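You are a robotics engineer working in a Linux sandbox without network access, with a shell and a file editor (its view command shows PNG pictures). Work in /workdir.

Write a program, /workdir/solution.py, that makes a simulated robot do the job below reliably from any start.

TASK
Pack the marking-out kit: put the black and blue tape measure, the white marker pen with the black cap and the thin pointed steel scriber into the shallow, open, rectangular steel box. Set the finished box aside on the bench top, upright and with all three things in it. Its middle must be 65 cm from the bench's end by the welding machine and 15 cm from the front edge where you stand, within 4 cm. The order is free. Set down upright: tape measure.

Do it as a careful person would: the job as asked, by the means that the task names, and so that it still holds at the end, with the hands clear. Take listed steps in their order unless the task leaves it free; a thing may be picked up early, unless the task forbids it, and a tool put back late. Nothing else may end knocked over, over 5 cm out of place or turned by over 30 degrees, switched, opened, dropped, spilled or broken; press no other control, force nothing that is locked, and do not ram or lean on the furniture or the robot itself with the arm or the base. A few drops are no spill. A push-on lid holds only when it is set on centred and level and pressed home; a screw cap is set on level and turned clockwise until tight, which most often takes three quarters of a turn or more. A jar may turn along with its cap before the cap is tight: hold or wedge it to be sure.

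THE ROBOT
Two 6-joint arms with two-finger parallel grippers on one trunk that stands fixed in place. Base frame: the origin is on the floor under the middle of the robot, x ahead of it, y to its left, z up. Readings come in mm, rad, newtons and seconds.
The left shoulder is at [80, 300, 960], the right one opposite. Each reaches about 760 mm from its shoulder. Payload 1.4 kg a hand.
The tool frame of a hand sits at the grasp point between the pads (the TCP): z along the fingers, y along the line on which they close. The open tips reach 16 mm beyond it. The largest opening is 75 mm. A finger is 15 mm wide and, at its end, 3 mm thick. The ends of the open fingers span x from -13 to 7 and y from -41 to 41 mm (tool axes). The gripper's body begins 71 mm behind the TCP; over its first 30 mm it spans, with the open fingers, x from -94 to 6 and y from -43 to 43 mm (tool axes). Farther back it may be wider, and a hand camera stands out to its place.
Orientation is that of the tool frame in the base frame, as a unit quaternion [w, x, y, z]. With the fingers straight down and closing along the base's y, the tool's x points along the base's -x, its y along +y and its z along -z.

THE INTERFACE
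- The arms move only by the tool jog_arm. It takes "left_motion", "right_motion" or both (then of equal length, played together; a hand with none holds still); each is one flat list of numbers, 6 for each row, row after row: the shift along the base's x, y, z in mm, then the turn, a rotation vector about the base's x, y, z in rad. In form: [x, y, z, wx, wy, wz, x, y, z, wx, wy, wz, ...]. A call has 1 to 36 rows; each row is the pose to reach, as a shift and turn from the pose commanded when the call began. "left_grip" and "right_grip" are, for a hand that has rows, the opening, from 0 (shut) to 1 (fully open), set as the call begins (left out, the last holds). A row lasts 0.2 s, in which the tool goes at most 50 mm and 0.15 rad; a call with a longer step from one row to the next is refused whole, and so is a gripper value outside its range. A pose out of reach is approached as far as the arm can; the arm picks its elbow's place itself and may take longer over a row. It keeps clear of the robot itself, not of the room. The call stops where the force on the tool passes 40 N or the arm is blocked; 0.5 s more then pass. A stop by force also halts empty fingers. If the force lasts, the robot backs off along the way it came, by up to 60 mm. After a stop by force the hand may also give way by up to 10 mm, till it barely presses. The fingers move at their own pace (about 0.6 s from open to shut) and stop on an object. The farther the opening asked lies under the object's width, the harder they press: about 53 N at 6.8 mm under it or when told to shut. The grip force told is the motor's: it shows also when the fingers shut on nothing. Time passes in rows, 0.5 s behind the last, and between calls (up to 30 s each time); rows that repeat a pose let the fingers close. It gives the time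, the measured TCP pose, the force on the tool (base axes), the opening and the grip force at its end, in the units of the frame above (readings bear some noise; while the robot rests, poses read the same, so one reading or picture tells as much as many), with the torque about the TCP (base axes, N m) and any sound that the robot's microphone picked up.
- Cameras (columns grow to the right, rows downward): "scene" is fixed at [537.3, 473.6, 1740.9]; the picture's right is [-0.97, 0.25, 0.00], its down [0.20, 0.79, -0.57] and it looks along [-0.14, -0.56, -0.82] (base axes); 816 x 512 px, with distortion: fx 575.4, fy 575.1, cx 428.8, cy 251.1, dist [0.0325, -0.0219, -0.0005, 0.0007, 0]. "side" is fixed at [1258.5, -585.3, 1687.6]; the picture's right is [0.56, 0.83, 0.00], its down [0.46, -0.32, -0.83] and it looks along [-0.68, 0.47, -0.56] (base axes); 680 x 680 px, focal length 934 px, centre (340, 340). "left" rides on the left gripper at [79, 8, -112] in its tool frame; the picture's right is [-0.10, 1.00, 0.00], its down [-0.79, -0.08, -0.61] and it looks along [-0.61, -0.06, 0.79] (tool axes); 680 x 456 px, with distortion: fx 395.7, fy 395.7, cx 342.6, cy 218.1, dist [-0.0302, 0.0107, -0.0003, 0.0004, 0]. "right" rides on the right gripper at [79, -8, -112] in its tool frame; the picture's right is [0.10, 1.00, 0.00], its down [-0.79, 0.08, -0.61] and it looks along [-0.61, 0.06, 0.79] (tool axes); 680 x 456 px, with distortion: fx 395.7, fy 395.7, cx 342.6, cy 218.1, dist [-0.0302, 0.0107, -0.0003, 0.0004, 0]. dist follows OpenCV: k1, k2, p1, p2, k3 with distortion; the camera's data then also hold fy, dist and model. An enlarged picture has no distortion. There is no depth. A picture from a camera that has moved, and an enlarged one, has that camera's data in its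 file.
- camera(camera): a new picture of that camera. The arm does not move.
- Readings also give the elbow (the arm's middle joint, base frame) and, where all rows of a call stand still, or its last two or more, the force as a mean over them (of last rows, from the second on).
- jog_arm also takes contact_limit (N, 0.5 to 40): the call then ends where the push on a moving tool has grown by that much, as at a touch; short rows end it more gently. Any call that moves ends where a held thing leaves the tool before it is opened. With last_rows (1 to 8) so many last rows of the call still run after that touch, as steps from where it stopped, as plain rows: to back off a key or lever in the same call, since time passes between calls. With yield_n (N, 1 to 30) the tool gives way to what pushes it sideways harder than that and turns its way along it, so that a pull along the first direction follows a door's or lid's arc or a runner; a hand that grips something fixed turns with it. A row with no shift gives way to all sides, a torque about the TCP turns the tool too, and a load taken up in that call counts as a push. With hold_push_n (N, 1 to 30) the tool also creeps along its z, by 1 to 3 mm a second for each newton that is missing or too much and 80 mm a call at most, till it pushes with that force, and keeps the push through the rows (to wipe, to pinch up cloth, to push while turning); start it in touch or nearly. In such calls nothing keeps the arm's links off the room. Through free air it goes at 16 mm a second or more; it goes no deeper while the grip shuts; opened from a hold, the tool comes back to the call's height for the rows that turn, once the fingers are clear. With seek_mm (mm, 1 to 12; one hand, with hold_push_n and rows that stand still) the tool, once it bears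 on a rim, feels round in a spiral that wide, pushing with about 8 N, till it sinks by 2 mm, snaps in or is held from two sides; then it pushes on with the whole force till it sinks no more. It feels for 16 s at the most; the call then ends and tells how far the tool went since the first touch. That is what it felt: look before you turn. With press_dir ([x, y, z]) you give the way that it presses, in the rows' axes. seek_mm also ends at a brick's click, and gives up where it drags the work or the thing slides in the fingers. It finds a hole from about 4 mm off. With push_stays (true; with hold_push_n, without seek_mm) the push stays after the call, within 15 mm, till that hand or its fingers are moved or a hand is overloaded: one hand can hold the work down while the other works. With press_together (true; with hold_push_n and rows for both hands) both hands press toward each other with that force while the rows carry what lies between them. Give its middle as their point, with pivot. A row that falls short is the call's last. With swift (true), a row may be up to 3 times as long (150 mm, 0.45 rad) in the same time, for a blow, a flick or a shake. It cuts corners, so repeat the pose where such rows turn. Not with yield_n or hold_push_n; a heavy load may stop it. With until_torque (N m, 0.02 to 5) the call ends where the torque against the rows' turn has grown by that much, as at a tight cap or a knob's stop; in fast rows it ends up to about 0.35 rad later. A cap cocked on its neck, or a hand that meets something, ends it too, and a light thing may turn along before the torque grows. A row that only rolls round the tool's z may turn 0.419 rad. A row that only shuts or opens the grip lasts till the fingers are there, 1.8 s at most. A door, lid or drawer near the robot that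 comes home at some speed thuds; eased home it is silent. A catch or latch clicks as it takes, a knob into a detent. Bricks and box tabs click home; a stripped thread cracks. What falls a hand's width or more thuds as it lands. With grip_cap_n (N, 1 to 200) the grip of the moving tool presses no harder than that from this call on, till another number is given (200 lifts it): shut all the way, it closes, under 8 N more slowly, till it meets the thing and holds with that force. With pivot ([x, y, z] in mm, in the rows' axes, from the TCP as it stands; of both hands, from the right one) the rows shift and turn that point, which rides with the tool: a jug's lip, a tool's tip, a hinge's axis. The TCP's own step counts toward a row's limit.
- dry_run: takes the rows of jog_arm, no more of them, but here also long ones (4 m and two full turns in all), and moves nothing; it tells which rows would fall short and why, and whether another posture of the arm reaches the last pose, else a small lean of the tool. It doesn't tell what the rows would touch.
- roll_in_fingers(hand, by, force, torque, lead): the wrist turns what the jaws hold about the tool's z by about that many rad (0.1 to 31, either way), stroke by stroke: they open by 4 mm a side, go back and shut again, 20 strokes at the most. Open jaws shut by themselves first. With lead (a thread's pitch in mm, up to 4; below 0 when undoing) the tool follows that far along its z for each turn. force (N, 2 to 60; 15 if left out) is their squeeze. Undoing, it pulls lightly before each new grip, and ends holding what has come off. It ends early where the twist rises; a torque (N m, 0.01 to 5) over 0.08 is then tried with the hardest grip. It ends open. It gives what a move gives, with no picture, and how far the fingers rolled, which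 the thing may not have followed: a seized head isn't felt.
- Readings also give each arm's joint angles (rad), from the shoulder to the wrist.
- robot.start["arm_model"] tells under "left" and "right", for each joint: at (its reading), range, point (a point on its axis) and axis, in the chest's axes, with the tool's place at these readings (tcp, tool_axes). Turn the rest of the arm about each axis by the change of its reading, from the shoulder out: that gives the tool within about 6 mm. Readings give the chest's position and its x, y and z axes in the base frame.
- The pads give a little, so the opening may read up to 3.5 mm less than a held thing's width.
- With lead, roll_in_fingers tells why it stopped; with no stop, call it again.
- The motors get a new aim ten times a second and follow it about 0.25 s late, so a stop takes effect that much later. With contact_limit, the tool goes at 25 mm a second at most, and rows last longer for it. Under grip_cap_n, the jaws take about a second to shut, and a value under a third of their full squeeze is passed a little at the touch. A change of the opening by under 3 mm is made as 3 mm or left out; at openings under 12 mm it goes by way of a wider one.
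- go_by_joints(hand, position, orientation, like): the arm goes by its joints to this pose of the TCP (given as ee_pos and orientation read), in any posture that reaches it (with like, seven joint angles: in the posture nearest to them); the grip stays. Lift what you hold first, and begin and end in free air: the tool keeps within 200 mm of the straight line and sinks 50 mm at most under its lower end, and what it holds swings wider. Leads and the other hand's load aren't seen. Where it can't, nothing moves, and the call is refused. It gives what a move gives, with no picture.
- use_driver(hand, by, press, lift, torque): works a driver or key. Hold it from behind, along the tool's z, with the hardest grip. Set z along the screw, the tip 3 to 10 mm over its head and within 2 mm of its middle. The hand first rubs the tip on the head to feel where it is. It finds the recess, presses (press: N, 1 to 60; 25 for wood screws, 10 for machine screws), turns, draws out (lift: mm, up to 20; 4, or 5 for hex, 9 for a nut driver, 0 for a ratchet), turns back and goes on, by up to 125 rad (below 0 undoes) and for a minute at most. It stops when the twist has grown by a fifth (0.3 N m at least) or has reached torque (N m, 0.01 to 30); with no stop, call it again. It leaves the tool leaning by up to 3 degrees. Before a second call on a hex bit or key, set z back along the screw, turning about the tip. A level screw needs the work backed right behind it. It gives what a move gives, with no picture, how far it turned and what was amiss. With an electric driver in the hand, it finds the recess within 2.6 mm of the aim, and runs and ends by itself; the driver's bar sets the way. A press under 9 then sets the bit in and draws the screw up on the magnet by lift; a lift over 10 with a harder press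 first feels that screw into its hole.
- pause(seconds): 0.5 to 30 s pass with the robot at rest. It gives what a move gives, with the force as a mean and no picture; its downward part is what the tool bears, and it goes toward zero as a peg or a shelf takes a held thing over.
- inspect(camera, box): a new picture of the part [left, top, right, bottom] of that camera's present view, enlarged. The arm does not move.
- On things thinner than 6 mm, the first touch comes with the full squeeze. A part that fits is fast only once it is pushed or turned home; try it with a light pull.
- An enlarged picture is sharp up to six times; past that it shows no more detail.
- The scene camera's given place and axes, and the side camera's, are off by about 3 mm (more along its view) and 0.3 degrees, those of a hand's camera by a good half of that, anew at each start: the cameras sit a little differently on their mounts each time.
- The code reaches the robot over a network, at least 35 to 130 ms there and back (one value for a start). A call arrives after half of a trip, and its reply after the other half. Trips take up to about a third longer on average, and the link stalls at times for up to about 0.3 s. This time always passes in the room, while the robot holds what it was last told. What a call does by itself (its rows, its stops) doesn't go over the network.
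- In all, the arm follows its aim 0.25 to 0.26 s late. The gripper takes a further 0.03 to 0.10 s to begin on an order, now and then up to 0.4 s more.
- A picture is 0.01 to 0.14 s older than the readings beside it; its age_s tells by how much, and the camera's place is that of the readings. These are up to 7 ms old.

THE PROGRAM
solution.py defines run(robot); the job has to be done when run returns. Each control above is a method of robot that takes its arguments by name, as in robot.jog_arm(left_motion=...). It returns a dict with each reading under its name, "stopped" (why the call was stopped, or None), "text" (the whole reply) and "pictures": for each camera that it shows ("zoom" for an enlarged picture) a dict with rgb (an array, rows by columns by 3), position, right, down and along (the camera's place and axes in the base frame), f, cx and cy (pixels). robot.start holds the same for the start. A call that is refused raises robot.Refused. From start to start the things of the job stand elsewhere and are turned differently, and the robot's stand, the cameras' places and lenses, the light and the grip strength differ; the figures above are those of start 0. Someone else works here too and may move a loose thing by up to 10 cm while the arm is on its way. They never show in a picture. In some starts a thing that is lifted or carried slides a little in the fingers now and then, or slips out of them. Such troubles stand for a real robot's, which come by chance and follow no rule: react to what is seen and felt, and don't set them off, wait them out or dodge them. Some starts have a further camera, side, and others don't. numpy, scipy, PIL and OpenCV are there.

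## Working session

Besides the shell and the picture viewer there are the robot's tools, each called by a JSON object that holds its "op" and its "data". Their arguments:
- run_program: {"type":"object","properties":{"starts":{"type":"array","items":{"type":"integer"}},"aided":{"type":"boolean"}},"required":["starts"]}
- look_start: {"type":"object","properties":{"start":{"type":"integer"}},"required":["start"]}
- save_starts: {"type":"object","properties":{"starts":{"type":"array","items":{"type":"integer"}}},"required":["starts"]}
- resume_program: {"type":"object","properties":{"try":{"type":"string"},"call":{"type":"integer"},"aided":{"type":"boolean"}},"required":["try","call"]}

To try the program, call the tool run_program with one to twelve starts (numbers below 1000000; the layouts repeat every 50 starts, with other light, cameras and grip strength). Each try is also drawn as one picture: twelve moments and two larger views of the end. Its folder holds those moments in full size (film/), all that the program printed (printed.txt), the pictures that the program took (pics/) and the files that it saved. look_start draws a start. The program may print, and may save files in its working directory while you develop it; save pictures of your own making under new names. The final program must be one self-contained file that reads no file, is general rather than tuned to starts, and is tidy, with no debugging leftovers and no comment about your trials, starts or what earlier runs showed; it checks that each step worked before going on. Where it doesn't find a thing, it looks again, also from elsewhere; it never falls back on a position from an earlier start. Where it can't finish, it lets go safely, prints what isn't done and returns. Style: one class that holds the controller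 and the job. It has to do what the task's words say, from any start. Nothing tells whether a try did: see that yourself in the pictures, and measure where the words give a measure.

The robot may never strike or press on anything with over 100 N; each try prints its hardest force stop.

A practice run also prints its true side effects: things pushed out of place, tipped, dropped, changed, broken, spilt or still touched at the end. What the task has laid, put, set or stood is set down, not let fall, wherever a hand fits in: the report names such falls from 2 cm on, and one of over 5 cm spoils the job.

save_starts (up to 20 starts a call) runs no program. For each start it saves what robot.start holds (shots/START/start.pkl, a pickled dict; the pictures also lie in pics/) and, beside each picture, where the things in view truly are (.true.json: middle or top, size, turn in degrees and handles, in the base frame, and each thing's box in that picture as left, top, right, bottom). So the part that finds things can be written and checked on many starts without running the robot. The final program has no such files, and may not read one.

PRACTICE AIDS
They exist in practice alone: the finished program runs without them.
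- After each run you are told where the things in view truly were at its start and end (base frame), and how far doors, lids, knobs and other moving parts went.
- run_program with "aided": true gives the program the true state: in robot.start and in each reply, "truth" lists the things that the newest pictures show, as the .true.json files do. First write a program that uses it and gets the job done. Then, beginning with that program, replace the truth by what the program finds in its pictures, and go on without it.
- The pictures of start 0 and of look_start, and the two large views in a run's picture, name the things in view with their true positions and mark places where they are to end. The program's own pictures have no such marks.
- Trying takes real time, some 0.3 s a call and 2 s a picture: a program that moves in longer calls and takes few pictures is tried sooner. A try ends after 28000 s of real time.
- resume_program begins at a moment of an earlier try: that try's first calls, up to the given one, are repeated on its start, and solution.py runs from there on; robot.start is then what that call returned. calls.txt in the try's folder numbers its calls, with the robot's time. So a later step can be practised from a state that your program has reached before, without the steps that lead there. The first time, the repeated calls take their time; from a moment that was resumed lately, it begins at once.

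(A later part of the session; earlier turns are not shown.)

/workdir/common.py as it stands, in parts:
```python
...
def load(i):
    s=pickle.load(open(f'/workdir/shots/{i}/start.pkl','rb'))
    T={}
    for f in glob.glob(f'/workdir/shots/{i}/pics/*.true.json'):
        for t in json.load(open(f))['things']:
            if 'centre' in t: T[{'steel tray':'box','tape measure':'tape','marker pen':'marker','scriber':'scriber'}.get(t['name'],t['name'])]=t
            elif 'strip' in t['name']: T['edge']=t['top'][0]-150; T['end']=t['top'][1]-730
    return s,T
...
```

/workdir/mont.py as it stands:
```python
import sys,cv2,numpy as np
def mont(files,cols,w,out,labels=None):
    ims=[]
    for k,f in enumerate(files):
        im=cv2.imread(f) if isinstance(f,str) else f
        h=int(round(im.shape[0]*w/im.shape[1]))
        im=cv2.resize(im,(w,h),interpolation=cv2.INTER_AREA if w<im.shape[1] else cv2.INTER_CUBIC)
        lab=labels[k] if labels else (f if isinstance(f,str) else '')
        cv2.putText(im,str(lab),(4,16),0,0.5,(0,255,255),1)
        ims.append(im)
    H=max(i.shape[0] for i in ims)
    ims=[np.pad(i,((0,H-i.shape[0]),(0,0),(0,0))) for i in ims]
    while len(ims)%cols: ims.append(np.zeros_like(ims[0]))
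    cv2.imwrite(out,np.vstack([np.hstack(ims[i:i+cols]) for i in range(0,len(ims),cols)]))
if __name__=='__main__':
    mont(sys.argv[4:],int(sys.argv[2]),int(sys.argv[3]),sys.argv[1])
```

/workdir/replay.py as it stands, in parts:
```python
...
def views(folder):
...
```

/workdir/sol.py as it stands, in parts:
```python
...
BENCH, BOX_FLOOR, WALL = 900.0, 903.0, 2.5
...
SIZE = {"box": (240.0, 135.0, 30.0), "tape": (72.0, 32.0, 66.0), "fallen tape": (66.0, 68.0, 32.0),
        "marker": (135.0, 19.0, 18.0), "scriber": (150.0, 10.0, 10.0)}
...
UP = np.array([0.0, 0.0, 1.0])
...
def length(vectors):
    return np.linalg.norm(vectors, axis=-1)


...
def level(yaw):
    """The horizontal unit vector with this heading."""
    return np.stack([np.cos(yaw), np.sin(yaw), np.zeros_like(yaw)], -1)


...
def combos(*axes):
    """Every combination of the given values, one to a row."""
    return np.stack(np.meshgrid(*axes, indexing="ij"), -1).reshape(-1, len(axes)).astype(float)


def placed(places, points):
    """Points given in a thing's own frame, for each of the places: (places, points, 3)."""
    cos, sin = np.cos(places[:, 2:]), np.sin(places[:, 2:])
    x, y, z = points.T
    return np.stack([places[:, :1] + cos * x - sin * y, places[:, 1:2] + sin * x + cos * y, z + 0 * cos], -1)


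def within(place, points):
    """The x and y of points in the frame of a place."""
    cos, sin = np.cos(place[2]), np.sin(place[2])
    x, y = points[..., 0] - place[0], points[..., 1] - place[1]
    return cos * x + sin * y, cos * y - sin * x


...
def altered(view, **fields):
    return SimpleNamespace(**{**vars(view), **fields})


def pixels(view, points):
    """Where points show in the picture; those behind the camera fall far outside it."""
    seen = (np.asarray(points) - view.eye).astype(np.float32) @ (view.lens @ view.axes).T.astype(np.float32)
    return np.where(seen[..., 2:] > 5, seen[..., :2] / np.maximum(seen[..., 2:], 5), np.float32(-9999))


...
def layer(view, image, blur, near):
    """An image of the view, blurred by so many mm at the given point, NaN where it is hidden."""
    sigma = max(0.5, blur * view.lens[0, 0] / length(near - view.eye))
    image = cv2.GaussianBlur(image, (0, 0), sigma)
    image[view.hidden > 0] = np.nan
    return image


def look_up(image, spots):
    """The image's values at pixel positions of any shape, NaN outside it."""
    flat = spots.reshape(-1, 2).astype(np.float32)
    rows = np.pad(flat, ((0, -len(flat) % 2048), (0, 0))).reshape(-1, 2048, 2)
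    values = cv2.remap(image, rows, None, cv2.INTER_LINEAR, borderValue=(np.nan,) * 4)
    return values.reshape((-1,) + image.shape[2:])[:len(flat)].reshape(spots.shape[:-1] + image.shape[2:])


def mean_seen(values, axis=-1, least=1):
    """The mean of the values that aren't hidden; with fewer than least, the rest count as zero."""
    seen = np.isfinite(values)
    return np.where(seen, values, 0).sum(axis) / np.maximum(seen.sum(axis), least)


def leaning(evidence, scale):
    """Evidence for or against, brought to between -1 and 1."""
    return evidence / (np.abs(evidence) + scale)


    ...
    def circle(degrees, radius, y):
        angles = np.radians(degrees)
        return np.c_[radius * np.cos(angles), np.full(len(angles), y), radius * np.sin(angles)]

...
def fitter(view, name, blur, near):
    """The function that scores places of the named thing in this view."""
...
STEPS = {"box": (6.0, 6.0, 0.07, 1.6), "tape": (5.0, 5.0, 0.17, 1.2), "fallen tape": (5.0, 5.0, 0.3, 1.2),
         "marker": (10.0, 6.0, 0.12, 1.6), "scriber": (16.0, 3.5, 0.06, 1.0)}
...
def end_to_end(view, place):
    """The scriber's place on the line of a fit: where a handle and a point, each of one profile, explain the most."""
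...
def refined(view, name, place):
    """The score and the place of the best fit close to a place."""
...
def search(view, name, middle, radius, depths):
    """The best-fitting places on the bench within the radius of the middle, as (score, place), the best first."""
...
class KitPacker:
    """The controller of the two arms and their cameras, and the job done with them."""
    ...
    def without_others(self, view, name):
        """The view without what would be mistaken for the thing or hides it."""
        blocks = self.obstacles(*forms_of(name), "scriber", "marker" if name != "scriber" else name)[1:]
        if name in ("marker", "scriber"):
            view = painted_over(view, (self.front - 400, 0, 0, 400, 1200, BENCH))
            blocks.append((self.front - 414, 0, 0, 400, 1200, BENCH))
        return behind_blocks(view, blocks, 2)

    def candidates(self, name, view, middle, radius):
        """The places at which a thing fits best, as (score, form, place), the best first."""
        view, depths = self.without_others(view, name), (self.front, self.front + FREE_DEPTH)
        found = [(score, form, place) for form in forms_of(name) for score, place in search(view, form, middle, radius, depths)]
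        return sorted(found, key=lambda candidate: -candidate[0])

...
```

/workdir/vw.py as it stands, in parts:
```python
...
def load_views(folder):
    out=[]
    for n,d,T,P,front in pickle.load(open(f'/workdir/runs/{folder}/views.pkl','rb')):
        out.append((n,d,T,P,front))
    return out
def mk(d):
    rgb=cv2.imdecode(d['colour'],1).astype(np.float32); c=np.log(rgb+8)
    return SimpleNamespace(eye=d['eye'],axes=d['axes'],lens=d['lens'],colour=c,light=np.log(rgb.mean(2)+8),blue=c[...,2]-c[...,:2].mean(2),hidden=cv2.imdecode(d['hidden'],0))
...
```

```bash
cd /workdir; awk '/> pack tape/{c++} c>=1' runs/021_start230/log.txt | grep -v "scene_view\|hand_view\|> find\|find .* True\|settle\|grip" | cut -c1-150 | head -80
```

```text
 > pack tape call 96
     candidates box [475.2, -71.7, 3.0] 130 -> . 0.85 0.76 0.75 [474.5, -72.2, 3.0] err [-8.0, -2.0, 0.0] z915
     candidates tape [549.7, -243.4, 0.4] 130 -> . 0.96 0.51f 0.51 rival 0.51 [548.5, -243.1, 0.4] err [-6.0, -0.0, -3.0] z933
   plan tape 903.00 [548.5, -243.1, 0.4] -> . cost 0.2 right pick 0.1 tilt 20 ahead 0 open 75 put [394.3, -68.6, 7.7]
   > carry tape . call 99
     > reach_for right tape [0.1, 0.74, 0.94, 1.12, 0.1, -0.29] 75.00 call 99
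       calibrate right -> True [-0.7, -0.9, 0.4, 0.0, 2.8, 1.9] scene [1.5, 2.9, -1.8, 0.2, 0.3, -0.0]
       > still_there right tape call 102
         calibrate right -> True [-0.6, -0.7, 0.6, -0.1, 2.4, 1.9] scene [2.0, 3.2, -2.2, 0.1, 0.3, 0.0]
         refined tape 0.81 [-0.57, 0.03, 5.84]
       still_there right tape -> [-0.57, 0.03, 0.1] 
     reach_for right tape 75.00 -> [0.1, 0.74, 0.94, 1.13, 0.1, -0.29] 
     > still_there right box call 115
       calibrate right -> True [-0.8, -1.0, 0.8, -0.7, 2.4, 1.6] scene [2.8, 2.4, -0.7, 0.1, 0.3, 0.1]
       refined box 0.78 [1.19, -0.12, 2.41]
     still_there right box -> [1.19, -0.12, 0.04] 
     touch [-2.17, -2.3, -6.2] F [5.5, 2.0, 4.6]
     set_down -> True 
   carry tape -> None 
     candidates box [474.5, -72.2, 3.0] 130 -> . 0.82 0.82 0.75 [475.3, -71.1, 3.0] err [-8.0, -1.0, 0.0] z915
     calibrate right -> True [-0.3, -0.8, 0.3, -0.8, 2.2, 2.0] scene [3.5, 4.1, -2.0, 0.1, 0.2, 0.1]
     candidates tape [395.0, -68.0, 7.7] 70 -> . 0.88 0.61 0.60f rival 0.60 [396.7, -62.2, 1.4] err [4.0, 2.0, 1.0] z937
 pack tape -> True 
 > set_aside call 127
     candidates box [475.3, -71.1, 3.0] 130 -> . 0.81 0.81 0.74 [476.8, -70.5, -0.1] err [-6.0, -1.0, 0.0] z915
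   > shift_box [506.9, -183.5] call 129
     > reach_for right box [0.37, 0.68, 1.11, 1.19, -0.08, 0.49] 32.00 call 129
       calibrate right -> True [-0.2, -0.9, 0.4, -0.6, 2.2, 2.1] scene [4.0, 4.1, -2.2, 0.1, 0.2, 0.2]
       > still_there right box call 132
         calibrate right -> True [-0.1, -1.1, 1.0, -1.0, 2.2, 2.2] scene [4.3, 4.4, -2.4, 0.1, 0.2, 0.2]
         refined box 0.83 [-1.3, 0.88, 0.4]
       still_there right box -> [-1.3, 0.88, 0.01] 
     reach_for right box 32.00 -> [0.37, 0.69, 1.11, 1.19, -0.08, 0.5] 
   shift_box [506.9, -183.5] -> True 
     candidates box [506.9, -183.5, 3.0] 130 -> . 0.79 0.77 0.71 [504.4, -188.6, 3.0] err [-6.0, -2.0, 0.0] z915
 set_aside -> True 
 > pack scriber call 147
     candidates box [504.4, -188.6, 3.0] 130 -> . 0.81 0.76 0.75 [506.8, -188.9, 3.0] err [-3.0, -2.0, 0.0] z915
     calibrate right -> True [-0.3, -1.0, 1.0, -0.9, 2.2, 2.2] scene [4.3, 4.5, -2.6, 0.1, 0.2, 0.2]
     candidates scriber [533.5, -160.9, 5.9] 70 -> . 0.78 0.76 0.51 [538.7, -167.9, 5.9] err [-4.0, 4.0, 2.0] z908
 pack scriber -> True 
 > pack marker call 150
     candidates box [506.8, -188.9, 3.0] 130 -> . 0.79 0.74 0.73 [504.4, -188.6, 3.0] err [-6.0, -2.0, 0.0] z915
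     calibrate right -> True [-0.0, -1.1, 1.1, -0.8, 2.2, 2.2] scene [3.8, 4.0, -2.1, 0.1, 0.2, 0.1]
     candidates marker [528.0, -196.8, 5.9] 70 -> . 0.95 0.84 0.35 [526.4, -190.3, 5.9] err [-5.0, 14.0, 0.0] z912
 pack marker -> True 
 > pack tape call 154
     candidates box [504.4, -188.6, 3.0] 130 -> . 0.73 0.73 0.71 [503.3, -301.3, 2.0] err [-7.0, -114.0, -61.0] z915
     calibrate right -> False [-0.0, -1.1, 1.1, -0.8, 2.2, 2.2] scene [3.8, 4.0, -2.1, 0.1, 0.2, 0.1]
     candidates tape [472.3, -228.4, 0.4] 70 -> . 0.56 0.53 0.46 rival 0.44 [452.9, -165.2, 1.4] err [33.0, 18.0, -1.0] z937
     candidates tape [472.3, -228.4, 0.4] 130 -> . 0.84 0.67 0.62 rival 0.57 [419.0, -179.7, 1.5] err [-1.0, 3.0, 3.0] z937
   plan tape 903.00 [419.0, -179.7, 1.5] -> . cost 1.1 right pick 1.0 tilt 20 ahead 0 open 52 put [473.4, -227.0, 6.7]
   > carry tape . call 160
     > reach_for right tape [0.27, 0.35, 1.53, 1.14, 0.33, -1.2] 52.00 call 160
       calibrate right -> False [-0.0, -1.1, 1.1, -0.8, 2.2, 2.2] scene [3.8, 4.0, -2.1, 0.1, 0.2, 0.1]
       > still_there right tape call 163
         calibrate right -> True [-0.1, -1.3, 1.5, -1.5, 1.7, 2.1] scene [4.2, 3.6, -0.5, 0.0, 0.3, 0.1]
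         refined tape 0.71 [-0.8, 10.1, -1.9]
       still_there right tape -> [-0.8, 10.1, -0.0] 
     reach_for right tape 52.00 -> [0.28, 0.34, 1.54, 1.13, 0.33, -1.2] 
     > still_there right box call 173
       calibrate right -> True [0.0, -1.4, 1.6, -1.5, 1.8, 2.2] scene [4.1, 3.8, -0.8, 0.1, 0.3, 0.1]
       refined box 0.50 [5.13, 0.14, 0.8]
       refined box 0.36 [0.2, -0.58, -2.01]
     still_there right box -> None 
     set_down -> False 
     candidates box [503.3, -301.3, 2.0] 130 -> . 0.84 0.74 0.72 [506.0, -189.1, 3.0] err [-4.0, -2.0, 0.0] z915
     plan tape 903.00 [419.0, -179.7, 1.5] 5.00 -> . cost 2.8 right pick 1.0 tilt 20 ahead 0 open 52 put [426.6, -179.7, 7.7]
     > still_there right box call 178
       calibrate right -> True [-0.2, -1.3, 1.5, -1.5, 1.7, 2.2] scene [4.1, 4.1, -1.2, 0.1, 0.3, 0.1]
       refined box 0.80 [7.5, 2.1, 0.8]
     still_there right box -> [7.5, 2.1, 0.0] 
     touch [-5.08, -1.6, -1.53] F [5.7, 1.1, 3.4]
     set_down -> True 
   carry tape -> None 
     candidates box [506.0, -189.1, 3.0] 130 -> . 0.83 0.71 0.70 [506.0, -189.1, 3.0] err [-4.0, -2.0, -0.0] z915
     calibrate right -> False [-0.2, -1.3, 1.5, -1.5, 1.7, 2.2] scene [4.1, 4.1, -1.2, 0.1, 0.3, 0.1]
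     candidates tape [426.6, -179.1, 7.7] 70 -> . 0.86 0.64 0.64 rival 0.61 [421.2, -176.8, 1.4] err [-2.0, 7.0, 1.0] z937
 pack tape -> True 
 > set_aside call 193
```

```bash
cd /workdir; cat > b2.py <<'E'
from vw import *
ims=[];labs=[]
for a in sys.argv[1:]:
    f,k=a.split(':'); V=load_views(f); _,d,T,P,front=V[int(k)]; j=KitPacker.__new__(KitPacker); j.places=dict(P); j.front=front
    v=mk(d); F=j.candidates('box',v,P['box'],130); im=cv2.imdecode(d['colour'],1)[:,:,::-1].copy()
    h=j.without_others(v,'box').hidden>0; im[h]=im[h]*.6+np.array([0,0,60])
    for (s,_,p),c in zip(F[:4],[(0,255,0),(0,255,255),(255,255,0),(255,0,255)]):
        u=pixels(v,placed(p[None,:3],np.array([(-1,-1,0),(1,-1,0),(1,1,0),(-1,1,0)])*np.array(SIZE['box'])/2+[0,0,930]))[0]; cv2.polylines(im,[u.astype(np.int32)],True,c,1)
    ims.append(im); labs.append(a[9:]+' '+' '.join('%.2f'%x[0] for x in F[:4]))
mont(ims,2,800,'v/a.png',labs)
E
grep -B1 "candidates box .*\[503.3, -301.3" runs/021_start230/log.txt | head -2 | cut -c1-100; python3 b2.py 021_start230:46 021_start230:55 021_start240:46 021_start229:62
```

```text
     scene_view [504.4, -188.6, 3.0] 230.00 -> . view 50 call 156
     candidates box [504.4, -188.6, 3.0] 130 -> . 0.73 0.73 0.71 [503.3, -301.3, 2.0] err [-7.0, -11
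```

View /workdir/v/a.png

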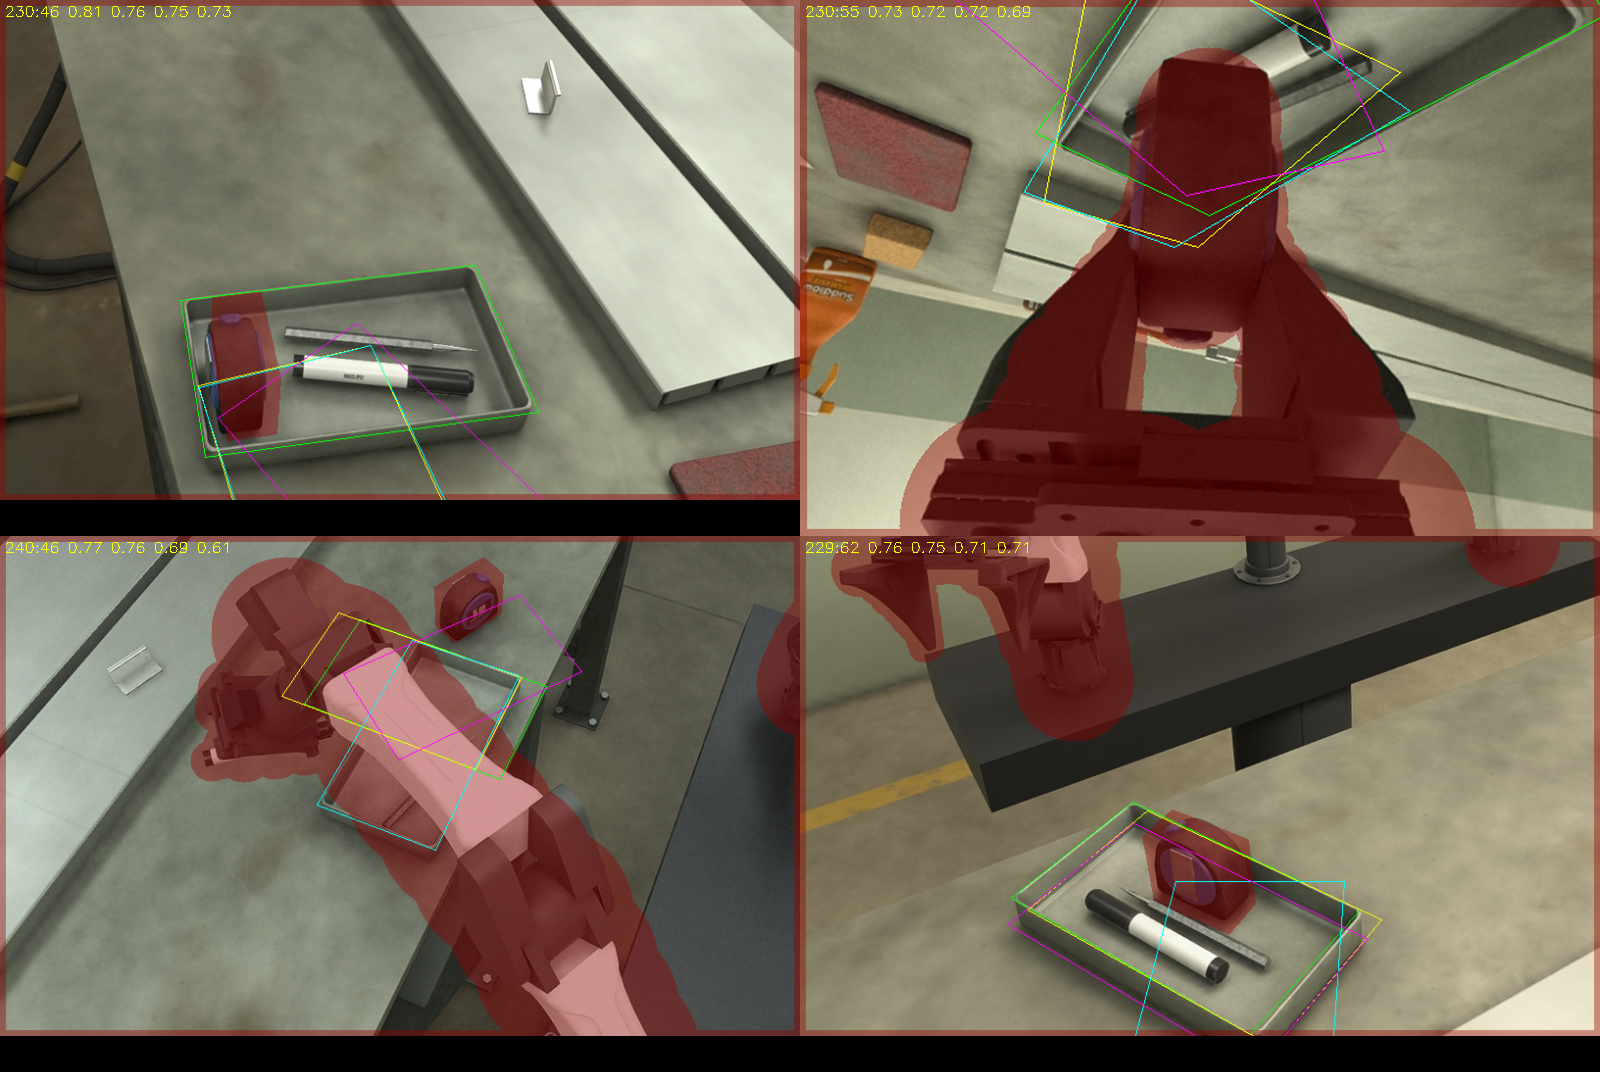

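```bash
cd /workdir; cat > evb.py <<'E'
import sol
from vw import *
import glob,re,os
from multiprocessing import Pool
cv2.setNumThreads(1)
def collect(f):
    V=load_views(f); L=open(f'runs/{f}/log.txt').read().split('\n'); out=[]; k=None; n=0; kinds={}
    for i,l in enumerate(L):
        m=re.search(r'_view .*view (\d+) call',l)
        if m: k=int(m[1])
        if 'candidates box' in l:
            n+=1
            if l.startswith('       c'): kinds[k]='carry'
            elif n in(1,6,9,11,13): kinds[k]='parked'
        if 'refined box' in l: kinds[k]='hand' if V[k][0]=='hand_view' else 'hid'
    ks=[k for k in kinds if kinds[k]!='hand']+[k for k in kinds if kinds[k]=='hand'][int(f[-1])%2::2]
    return [(kinds[k],f,k,V[k]) for k in ks if 'box' in V[k][3]]+[('whole',f,0,V[0][:4]+(V[6][4],))]
if not os.path.exists('evb.pkl'):
    pickle.dump(sum([collect(p.split('/')[1]) for p in sorted(glob.glob('runs/019*/views.pkl')+glob.glob('runs/02[01]*/views.pkl'))],[]),open('evb.pkl','wb'))
S=pickle.load(open('evb.pkl','rb'))
def one(i):
    kind,f,k,(_,d,T,P,front)=S[i]; j=KitPacker.__new__(KitPacker); j.places=dict(P); j.front=front; v=j.without_others(mk(d),'box'); t=T['box'][:3]
    s,p=refined(v,'box',t); s,p=refined(v,'box',p)
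    F=search(v,'box',t if kind!='whole' else (560,0),130 if kind!='whole' else 400,(front,front+350))
    false=max([o[0] for o in F if length(o[1][:2]-t[:2])>30],default=0); hit=max([o[0] for o in F if length(o[1][:2]-p[:2])<5],default=0)
    return kind,s,false,length(p[:2]-t[:2]),hit,f[9:]+':'+str(k)
if __name__=='__main__':
    if len(sys.argv)>1: exec(open(sys.argv[1]).read(),sol.__dict__)
    with Pool(2) as p: R=p.map(one,range(len(S)))
    for kind in('whole','parked','carry','hand','hid'):
        r=[x for x in R if x[0]==kind]; a=np.array([x[1:5] for x in r]); q=lambda x,ps:np.percentile(x,ps).round(2)
        print(kind,len(r),'true',q(a[:,0],[0,5,25,50]),'false',q(a[:,1],[50,95,100]),'margin',q(a[:,0]-a[:,1],[0,5,50]),'err',q(a[:,2],[50,95]),'missed',(a[:,3]<a[:,0]-.05).sum(),[x[5] for x in sorted(r,key=lambda x:x[1]-x[2])[:3]])
E
cat > vb1.py <<'E'
def box_fit(view, light, places):
    """Edges that run evenly along the four sides of the rim and of the floor."""
    long, wide = SIZE["box"][0] / 2 - 1, SIZE["box"][1] / 2 - 1
    steps = np.linspace(-1, 1, 8)
    sides = [[(t * (long - 14), s * (wide + d)) for t in steps for d in (-3, 0, 3)] for s in (1, -1)]
    sides += [[(s * (long + d), t * (wide - 14)) for t in steps for d in (-3, 0, 3)] for s in (1, -1)]
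    flat = np.reshape(sides, (-1, 2))
    probes = np.vstack([np.c_[flat, np.full(len(flat), z)] for z in (BENCH + SIZE["box"][2], BENCH + 1.5)])
    values = look_up(light, pixels(view, placed(places, probes))).reshape(-1, 2, 4, 8, 3)
    inner, outer = (mean_seen(leaning(values[..., 1] - values[..., k], 0.1)) for k in (0, 2))
    rim = np.abs(inner[:, 0]) + np.abs(outer[:, 0]) + 0.5 * np.minimum(inner[:, 0], outer[:, 0]).clip(0)
    fits = 0.9 * leaning(rim, 0.5) + 0.4 * np.abs(mean_seen(leaning(values[:, 1, ..., 0] - values[:, 1, ..., 2], 0.1)))
    seen = np.minimum(1, np.isfinite(values[:, 0]).all(-1).sum(-1) / 3.5)
    cornered = np.minimum(seen[:, :2].max(1), seen[:, 2:].max(1))
    return cornered * (0.6 * (seen * fits).sum(1) / np.maximum(seen.sum(1), 2.6) + 0.4 * (fits + 1 - seen).min(1).clip(0, 0.9))
E
export OMP_NUM_THREADS=1 OPENBLAS_NUM_THREADS=1; time python3 evb.py; python3 evb.py vb1.py
```

```text
whole 36 true [0.71 0.76 0.8  0.82] false [0.6  0.69 0.72] margin [0.06 0.09 0.23] err [ 4.9  10.31] missed 1 ['241:0', '224:0', '236:0']
parked 178 true [0.67 0.79 0.82 0.84] false [0.61 0.75 0.78] margin [-0.1   0.07  0.22] err [ 5.53 10.53] missed 6 ['240:52', '229:62', '229:55']
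whole 36 true [0.83 0.84 0.87 0.88] false [0.64 0.73 0.76] margin [0.09 0.15 0.24] err [ 5.45 10.27] missed 1 ['232:0', '241:0', '211:0']
parked 178 true [0.72 0.83 0.89 0.92] false [0.68 0.76 0.82] margin [-0.06  0.11  0.23] err [ 5.14 11.39] missed 19 ['240:52', '227:55', '227:51']Traceback (most recent call last):
  File "/workdir/evb.py", line 32, in <module>
    print(kind,len(r),'true',q(a[:,0],[0,5,25,50]),'false',q(a[:,1],[50,95,100]),'margin',q(a[:,0]-a[:,1],[0,5,50]),'err',q(a[:,2],[50,95]),'missed',(a[:,3]<a[:,0]-.05).sum(),[x[5] for x in sorted(r,key=lambda x:x[1]-x[2])[:3]])
                               ~^^^^^
IndexError: too many indices for array: array is 1-dimensional, but 2 were indexed

real	2m1.921s
user	3m47.243s
sys	0m8.334s
Traceback (most recent call last):
  File "/workdir/evb.py", line 32, in <module>
    print(kind,len(r),'true',q(a[:,0],[0,5,25,50]),'false',q(a[:,1],[50,95,100]),'margin',q(a[:,0]-a[:,1],[0,5,50]),'err',q(a[:,2],[50,95]),'missed',(a[:,3]<a[:,0]-.05).sum(),[x[5] for x in sorted(r,key=lambda x:x[1]-x[2])[:3]])
                               ~^^^^^
IndexError: too many indices for array: array is 1-dimensional, but 2 were indexed
```

```bash
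cd /workdir; sed -i "s/for kind in('whole','parked','carry','hand','hid')/for kind in('whole','parked','hand','hid')/; s/^S=pickle.load(open('evb.pkl','rb'))/S=pickle.load(open('evb.pkl','rb')); S=[s for i,s in enumerate(S) if s[0]!='whole' or i%3==0]/" evb.py
cat > vb2.py <<'E'
exec(open('/workdir/vb1.py').read())
def refined(view, name, place):
    fit = fitter(view, name, STEPS[name][3] / 2, place)
    for scale, count in ((0.35, 4), (0.2, 2), (0.1, 2)):
        nudges = combos(*[np.arange(-count, count + 1)] * 3) * STEPS[name][:3] * scale
        places = placed(place[None], nudges)[0] + [0, 0, place[2]]
        scores = fit(places)
        place = places[scores.argmax()]
    return float(scores.max()), end_to_end(view, place) if name == "scriber" else place
E
sed -i 's/s,p=refined(v,.box.,t); s,p=refined(v,.box.,p)/s,p=sol.refined(v,"box",t); s,p=sol.refined(v,"box",p)/' evb.py
export OMP_NUM_THREADS=1 OPENBLAS_NUM_THREADS=1; time python3 evb.py; python3 evb.py vb2.py
```

```text
whole 7 true [0.71 0.73 0.79 0.82] false [0.63 0.71 0.72] margin [0.06 0.08 0.16] err [ 7.59 11.6 ] missed 0 ['241:0', '230:0', '219:0']
parked 178 true [0.67 0.79 0.82 0.84] false [0.61 0.75 0.78] margin [-0.1   0.07  0.22] err [ 5.53 10.53] missed 6 ['240:52', '229:62', '229:55']
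hand 74 true [0.21 0.39 0.58 0.68] false [0.67 0.75 0.77] margin [-0.42 -0.27  0.02] err [ 6.77 16.97] missed 28 ['237:111', '238:39', '220:24']
hid 49 true [0.31 0.49 0.8  0.83] false [0.66 0.76 0.79] margin [-0.35 -0.13  0.12] err [ 5.69 11.92] missed 8 ['227:37', '240:45', '240:32']
whole 7 true [0.83 0.83 0.85 0.86] false [0.68 0.74 0.76] margin [0.1  0.1  0.18] err [4.49 9.86] missed 0 ['232:0', '241:0', '226:0']
parked 178 true [0.76 0.85 0.9  0.92] false [0.68 0.77 0.82] margin [-0.06  0.12  0.23] err [ 5.45 11.72] missed 11 ['240:52', '229:55', '224:64']
hand 74 true [0.23 0.4  0.67 0.77] false [0.71 0.8  0.84] margin [-0.43 -0.25  0.05] err [ 7.69 19.17] missed 19 ['237:111', '220:24', '215:40']
hid 49 true [0.39 0.45 0.86 0.91] false [0.7  0.83 0.85] margin [-0.26 -0.19  0.15] err [ 5.32 10.6 ] missed 7 ['227:37', '240:32', '240:35']
real	1m31.370s
user	2m57.034s
sys	0m2.499s
```

```bash
cd /workdir; python3 - <<'E'
s=open('evb.py').read()
s=s.replace("    return kind,s,false,length(p[:2]-t[:2]),hit,f[9:]+':'+str(k)","""    rng=np.random.default_rng(i); mv=max(sol.refined(v,'box',t+np.r_[level(rng.uniform(0,6.28))[:2]*rng.uniform(30,100),rng.normal(0,.15)])[0] for _ in range(3))
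    return kind,s,false,length(p[:2]-t[:2]),hit,f[9:]+':'+str(k),mv""")
s=s.replace("'missed',","'moved',q([x[6] for x in r],[50,95,100]),'missed',")
open('evb.py','w').write(s)
s=open('vb1.py').read()
s=s.replace("    return cornered * (0.6 * (seen * fits).sum(1) / np.maximum(seen.sum(1), 2.6) + 0.4 * (fits + 1 - seen).min(1).clip(0, 0.9))",
"    return cornered * (0.5 * (seen * fits + 0.55 * (1 - seen)).mean(1) + 0.5 * (fits + 1 - seen).min(1).clip(0, 0.9))")
open('vb3.py','w').write(s+open('vb2.py').read().split('\n',1)[1])
s=s.replace("inner, outer = (mean_seen(leaning(values[..., 1] - values[..., k], 0.1)) for k in (0, 2))","inner, outer = (mean_seen(leaning(values[..., 1] - values[..., k], 0.06)) for k in (0, 2))").replace("0.9 * leaning(rim, 0.5)","0.45 * np.minimum(rim, 1.5)")
open('vb4.py','w').write(s+open('vb2.py').read().split('\n',1)[1])
E
export OMP_NUM_THREADS=1 OPENBLAS_NUM_THREADS=1; python3 evb.py; python3 evb.py vb3.py; python3 evb.py vb4.py
```

```text
whole 7 true [0.71 0.73 0.79 0.82] false [0.63 0.71 0.72] margin [0.06 0.08 0.16] err [ 7.59 11.6 ] moved [0.47 0.63 0.64] missed 0 ['241:0', '230:0', '219:0']
parked 178 true [0.67 0.79 0.82 0.84] false [0.61 0.75 0.78] margin [-0.1   0.07  0.22] err [ 5.53 10.53] moved [0.46 0.72 0.75] missed 6 ['240:52', '229:62', '229:55']
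hand 74 true [0.21 0.39 0.58 0.68] false [0.67 0.75 0.77] margin [-0.42 -0.27  0.02] err [ 6.77 16.97] moved [0.48 0.67 0.72] missed 28 ['237:111', '238:39', '220:24']
hid 49 true [0.31 0.49 0.8  0.83] false [0.66 0.76 0.79] margin [-0.35 -0.13  0.12] err [ 5.69 11.92] moved [0.49 0.68 0.76] missed 8 ['227:37', '240:45', '240:32']
whole 7 true [0.82 0.83 0.84 0.85] false [0.67 0.74 0.75] margin [0.1  0.11 0.21] err [4.49 9.85] moved [0.53 0.66 0.69] missed 1 ['232:0', '241:0', '226:0']
parked 178 true [0.72 0.83 0.89 0.91] false [0.67 0.76 0.84] margin [-0.12  0.11  0.23] err [ 5.8 11.4] moved [0.49 0.72 0.81] missed 10 ['240:52', '224:64', '224:67']
hand 74 true [0.24 0.47 0.63 0.74] false [0.7  0.76 0.82] margin [-0.41 -0.21  0.03] err [ 8.38 20.66] moved [0.55 0.68 0.71] missed 19 ['237:111', '238:39', '220:41']
hid 49 true [0.45 0.47 0.85 0.89] false [0.7  0.82 0.83] margin [-0.26 -0.19  0.15] err [ 5.94 10.66] moved [0.52 0.69 0.75] missed 10 ['227:37', '240:45', '240:32']
whole 7 true [0.76 0.78 0.83 0.86] false [0.54 0.65 0.67] margin [0.09 0.15 0.34] err [ 7.98 13.6 ] moved [0.39 0.58 0.63] missed 2 ['241:0', '232:0', '230:0']
parked 178 true [0.72 0.8  0.85 0.89] false [0.57 0.74 0.83] margin [-0.11  0.14  0.3 ] err [ 6.23 11.75] moved [0.35 0.67 0.75] missed 13 ['240:52', '224:67', '224:64']
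hand 74 true [0.17 0.37 0.57 0.7 ] false [0.64 0.74 0.82] margin [-0.38 -0.25  0.04] err [ 7.05 19.18] moved [0.43 0.63 0.72] missed 19 ['236:24', '237:111', '238:39']
hid 49 true [0.44 0.47 0.82 0.87] false [0.62 0.79 0.82] margin [-0.22 -0.15  0.22] err [ 5.54 10.68] moved [0.41 0.6  0.73] missed 10 ['237:112', '240:45', '227:37']
```

```bash
cd /workdir; sed -i 's/^from vw import \*/from vw import *\nimport sol,os\nif os.environ.get("VAR"): exec(open(os.environ["VAR"]).read(),sol.__dict__)/' b2.py; VAR=vb4.py python3 b2.py 020_start224:64 020_start224:67 021_start241:17 020_start227:55
```

```text
(no output)
```

View /workdir/v/a.png

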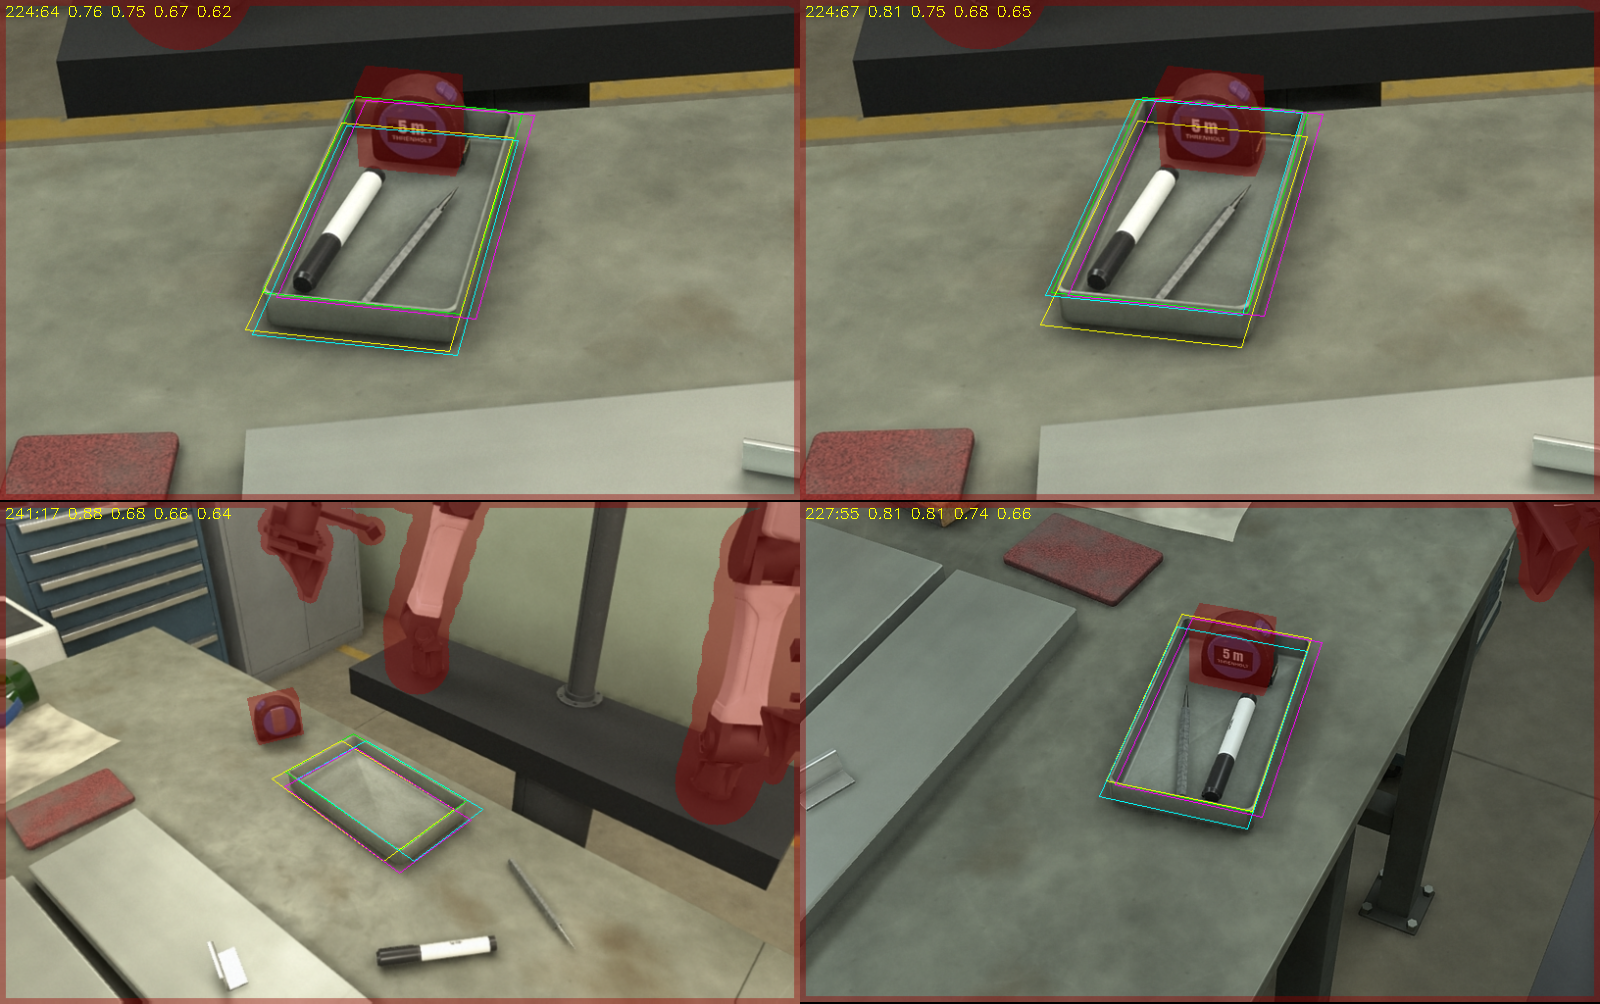

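```bash
cd /workdir; cat > b3.py <<'E'
from evb import *
exec(open('vb4.py').read(),sol.__dict__)
R=[]
for kind,f,k,(_,d,T,P,front) in S[::2]:
    j=KitPacker.__new__(KitPacker); j.places=dict(P); j.front=front; v=j.without_others(mk(d),'box'); t=T['box'][:3]
    s,p=sol.refined(v,'box',t)
    if s<.7 or length(p[:2]-t[:2])>12: continue
    light=layer(v,v.light,.8,np.r_[p[:2],900]); long,wide=119,66.5; steps=np.linspace(-1,1,8); ds=(-4,-3,0,3,4)
    sides=[[(t*(long-14),s*(wide+d)) for t in steps for d in ds] for s in(1,-1)]+[[(s*(long+d),t*(wide-14)) for t in steps for d in ds] for s in(1,-1)]
    flat=np.reshape(sides,(-1,2)); pr=np.vstack([np.c_[flat,np.full(len(flat),z)] for z in(930,901.5)])
    val=look_up(light,pixels(v,placed(p[None],pr))).reshape(2,4,8,5); x,y=within(p,v.eye); out=np.array([y-wide,-y-wide,x-long,-x-long])*30/(v.eye[2]-930)
    for i in range(4):
        if np.isfinite(val[:,i]).mean()>.8: R.append((kind=='hand',out[i],*[np.nanmedian(a) for a in(val[0,i,:,2]-val[0,i,:,1],val[0,i,:,2]-val[0,i,:,3],val[1,i,:,3]-val[1,i,:,1])]))
R=np.array(R)
for h in(0,1):
  for lo,hi in((-99,-12),(-12,-4),(-4,4),(4,12),(12,99)):
    r=R[(R[:,0]==h)&(R[:,1]>lo)&(R[:,1]<hi)]
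    if len(r): print(h,lo,hi,len(r),*[n+str(np.percentile(r[:,c],[2,10,50,90]).round(2)) for n,c in(('inner',2),('outer',3),('foot(out-in)',4))])
E
python3 b3.py
```

```text
0 -99 -12 121 inner[-0.57  0.07  0.23  0.43] outer[-0.54 -0.44  0.04  0.23] foot(out-in)[-0.69 -0.52 -0.38 -0.18]
0 -12 -4 43 inner[-0.3  -0.26  0.2   0.48] outer[-0.58 -0.33  0.06  0.25] foot(out-in)[-0.73 -0.59 -0.19  0.48]
0 -4 4 47 inner[-0.68 -0.4   0.02  0.38] outer[-0.2  -0.17  0.28  0.44] foot(out-in)[-0.73 -0.58 -0.26  0.3 ]
0 4 12 43 inner[-0.47 -0.4  -0.2   0.16] outer[-0.17  0.08  0.3   0.52] foot(out-in)[-0.68 -0.44 -0.24  0.2 ]
0 12 99 121 inner[-0.54 -0.45 -0.21  0.22] outer[0.06 0.07 0.13 0.44] foot(out-in)[-0.48 -0.39  0.09  0.29]
```

```bash
cd /workdir; cat > vb5.py <<'E'
def box_fit(view, light, places):
    """Edges that run evenly along the four sides of the rim and of the floor, with the walls' faces darker than the rim."""
    long, wide = SIZE["box"][0] / 2 - 1, SIZE["box"][1] / 2 - 1
    steps = np.linspace(-1, 1, 8)
    sides = [[(t * (long - 14), s * (wide + d)) for t in steps for d in (-3, 0, 3)] for s in (1, -1)]
    sides += [[(s * (long + d), t * (wide - 14)) for t in steps for d in (-3, 0, 3)] for s in (1, -1)]
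    flat = np.reshape(sides, (-1, 2))
    probes = np.vstack([np.c_[flat, np.full(len(flat), z)] for z in (BENCH + SIZE["box"][2], BENCH + 1.5)])
    rim, foot = look_up(light, pixels(view, placed(places, probes))).reshape(-1, 2, 4, 8, 3).swapaxes(0, 1)
    inner, outer, step = (mean_seen(leaning(rise, 0.06)) for rise in (rim[..., 1] - rim[..., 0], rim[..., 1] - rim[..., 2], foot[..., 0] - foot[..., 2]))
    x, y = within(places.T, view.eye)
    outside = np.c_[y - wide, -y - wide, x - long, -x - long] / (view.eye[2] - BENCH)
    edge = np.where(outside < -0.2, inner, np.abs(inner)) + np.where(outside > 0.2, outer, np.abs(outer))
    fits = 0.45 * np.minimum(edge + 0.5 * np.minimum(inner, outer).clip(0), 1.5) + 0.35 * np.where(outside < -0.4, step, np.abs(step))
    seen = np.minimum(1, np.isfinite(rim).all(-1).sum(-1) / 3.5)
    cornered = np.minimum(seen[:, :2].max(1), seen[:, 2:].max(1))
    return cornered * (0.5 * (seen * fits + 0.55 * (1 - seen)).mean(1) + 0.5 * (fits + 1 - seen).min(1).clip(0, 0.9))
E
cp vb5.py vb6.py; tail -n +2 vb2.py >> vb6.py; export OMP_NUM_THREADS=1 OPENBLAS_NUM_THREADS=1; python3 evb.py vb5.py;  python3 evb.py vb6.py
```

```text
whole 7 true [0.81 0.81 0.82 0.86] false [0.42 0.52 0.52] margin [0.3  0.32 0.45] err [ 7.59 11.34] moved [0.25 0.53 0.63] missed 0 ['241:0', '230:0', '219:0']
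parked 178 true [0.62 0.79 0.86 0.89] false [0.4  0.61 0.82] margin [-0.11  0.25  0.48] err [ 5.42 12.76] moved [0.27 0.43 0.62] missed 22 ['240:52', '229:62', '224:64']
hand 74 true [0.19 0.31 0.52 0.65] false [0.57 0.67 0.82] margin [-0.46 -0.2   0.1 ] err [ 6.51 22.67] moved [0.35 0.59 0.68] missed 20 ['238:39', '237:111', '216:39']
hid 49 true [0.44 0.47 0.82 0.87] false [0.53 0.8  0.82] margin [-0.21 -0.08  0.27] err [ 6.16 11.94] moved [0.33 0.51 0.67] missed 6 ['240:45', '240:61', '240:32']
whole 7 true [0.8  0.81 0.83 0.86] false [0.42 0.52 0.52] margin [0.3  0.32 0.44] err [ 7.98 11.93] moved [0.24 0.43 0.48] missed 1 ['241:0', '230:0', '239:0']
parked 178 true [0.38 0.77 0.86 0.89] false [0.39 0.61 0.82] margin [-0.11  0.19  0.47] err [ 5.88 11.96] moved [0.27 0.42 0.73] missed 13 ['240:52', '210:54', '210:47']
hand 74 true [0.17 0.31 0.52 0.65] false [0.56 0.67 0.82] margin [-0.41 -0.2   0.09] err [ 7.88 19.89] moved [0.34 0.57 0.61] missed 18 ['237:111', '238:39', '214:28']
hid 49 true [0.44 0.47 0.82 0.86] false [0.54 0.8  0.82] margin [-0.21 -0.08  0.26] err [ 5.73 12.  ] moved [0.31 0.5  0.63] missed 3 ['240:45', '240:61', '240:32']
```

```bash
cd /workdir; python3 - <<'E'
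s=open('evb.py').read()
s=s.replace("f[9:]+':'+str(k),mv","f[9:]+':'+str(k),mv,F[0][0],length(F[0][1][:2]-t[:2])")
s=s.replace("sorted(r,key=lambda x:x[1]-x[2])[:3]])","sorted(r,key=lambda x:x[1]-x[2])[:3]])\n        if kind in('whole','parked'): print('    top',q([x[7] for x in r],[0,5,25,50]),'err',q([x[8] for x in r],[50,90,95,100]),[(x[5],round(x[1],2),round(x[7],2),round(x[8])) for x in r if x[7]<x[1]-.08])")
s=s.replace("for kind in('whole','parked','hand','hid')","for kind in('whole','parked')").replace("if s[0]!='whole' or i%3==0]","if s[0]=='parked' or s[0]=='whole' and i%3==0]")
open('evb.py','w').write(s)
E
cp vb6.py vb7.py; echo 'STEPS["box"]=(6.,6.,.05,1.6)' >> vb7.py; cp vb6.py vb8.py; echo 'STEPS["box"]=(5.,5.,.06,2.0)' >> vb8.py;  export OMP_NUM_THREADS=1 OPENBLAS_NUM_THREADS=1; for v in 5 6 8; do python3 evb.py vb$v.py | grep top; done
```

```text
    top [0.8  0.8  0.82 0.85] err [ 7.86 10.56 11.24 11.92] []
    top [0.69 0.76 0.84 0.88] err [ 5.79 11.19 13.07 72.68] [('175:41', 0.84, 0.75, 16), ('175:62', 0.85, 0.75, 9), ('175:65', 0.9, 0.76, 6), ('221:11', 0.92, 0.83, 2), ('222:11', 0.93, 0.79, 1), ('222:48', 0.9, 0.77, 6), ('222:52', 0.9, 0.75, 6), ('224:11', 0.81, 0.71, 8), ('224:59', 0.81, 0.73, 18), ('234:49', 0.9, 0.82, 3)]
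    top [0.73 0.75 0.81 0.85] err [ 6.05 13.65 14.1  14.55] [('219:0', 0.86, 0.73, 15)]
    top [0.62 0.8  0.85 0.89] err [ 6.   10.78 12.36 72.31] [('211:37', 0.91, 0.83, 5), ('221:59', 0.89, 0.81, 6)]
    top [0.73 0.75 0.8  0.85] err [ 3.62 10.81 11.69 12.57] [('219:0', 0.84, 0.73, 4)]
    top [0.65 0.76 0.84 0.88] err [ 5.58 11.96 13.64 73.18] [('175:65', 0.86, 0.76, 9), ('222:11', 0.92, 0.73, 6), ('224:46', 0.8, 0.68, 15), ('227:47', 0.89, 0.77, 17)]
```

```bash
cd /workdir; cat > b4.py <<'E'
from evb import *
exec(open('vb6.py').read(),sol.__dict__)
S=[s for s in pickle.load(open('evb.pkl','rb')) if s[0]=='hand' and s[1]!='021_start237']
def one(i):
    kind,f,k,(_,d,T,P,front)=S[i]; j=KitPacker.__new__(KitPacker); j.places=dict(P); j.front=front; v=j.without_others(mk(d),'box'); t=P['box']
    r=[sol.refined(altered(v,eye=v.eye+dz*UP),'box',t)[0] for dz in(-8,-4,0,4,8)]
    sol.STEPS['box']=(6,6,.07,3.2); b=sol.refined(v,'box',t)[0]; sol.STEPS['box']=(6,6,.07,1.6)
    return r+[b],f[9:]+':'+str(k)
with Pool(2) as p: R=p.map(one,range(len(S)))
A=np.array([r[0] for r in R]); print(np.percentile(A,[10,25,50],axis=0).round(2),np.percentile(A[:,:5].max(1),[10,25,50]).round(2),np.bincount(A[:,:5].argmax(1))); print([r[1] for r in sorted(R,key=lambda r:max(r[0]))[:8]])
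E
python3 b4.py
```

```text
[[0.27 0.33 0.36 0.37 0.34 0.34]
 [0.32 0.37 0.47 0.49 0.43 0.44]
 [0.41 0.53 0.65 0.65 0.55 0.6 ]] [0.41 0.58 0.68] [ 1  8 24 31  9]
['236:24', '216:39', '240:50', '238:39', '239:46', '220:41', '220:24', '211:35']
```

```bash
cd /workdir; cat > b5.py <<'E'
from vw import *
import sol
exec(open('vb6.py').read(),sol.__dict__)
ims=[];labs=[]
for a in sys.argv[1:]:
    f,k=a.split(':'); V=load_views(f); _,d,T,P,front=V[int(k)]; j=KitPacker.__new__(KitPacker); j.places=dict(P); j.front=front
    v=j.without_others(mk(d),'box'); im=cv2.imdecode(d['colour'],1)[:,:,::-1].copy(); s,p=sol.refined(v,'box',P['box'])
    h=v.hidden>0; im[h]=im[h]*.6+np.array([0,0,60])
    for z,c in((930,(0,255,0)),(901,(0,255,255))):
        q=np.array([(-1,-1,0),(1,-1,0),(1,1,0),(-1,1,0),(-1,-1,0)])*np.array(SIZE['box'])/2+[0,0,z]
        for u in pixels(v,placed(p[None,:3],np.vstack([np.linspace(a,b,25) for a,b in zip(q,q[1:])]))[0]):
            if abs(u).max()<3000: cv2.circle(im,(int(u[0]),int(u[1])),2,c,-1)
    ims.append(im); labs.append(a[9:]+' %.2f'%s)
mont(ims,3,560,'v/a.png',labs)
E
python3 b5.py 021_start236:24 020_start216:39 021_start238:39 021_start239:46 020_start220:41 020_start220:24
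```

```text
(no output)
```

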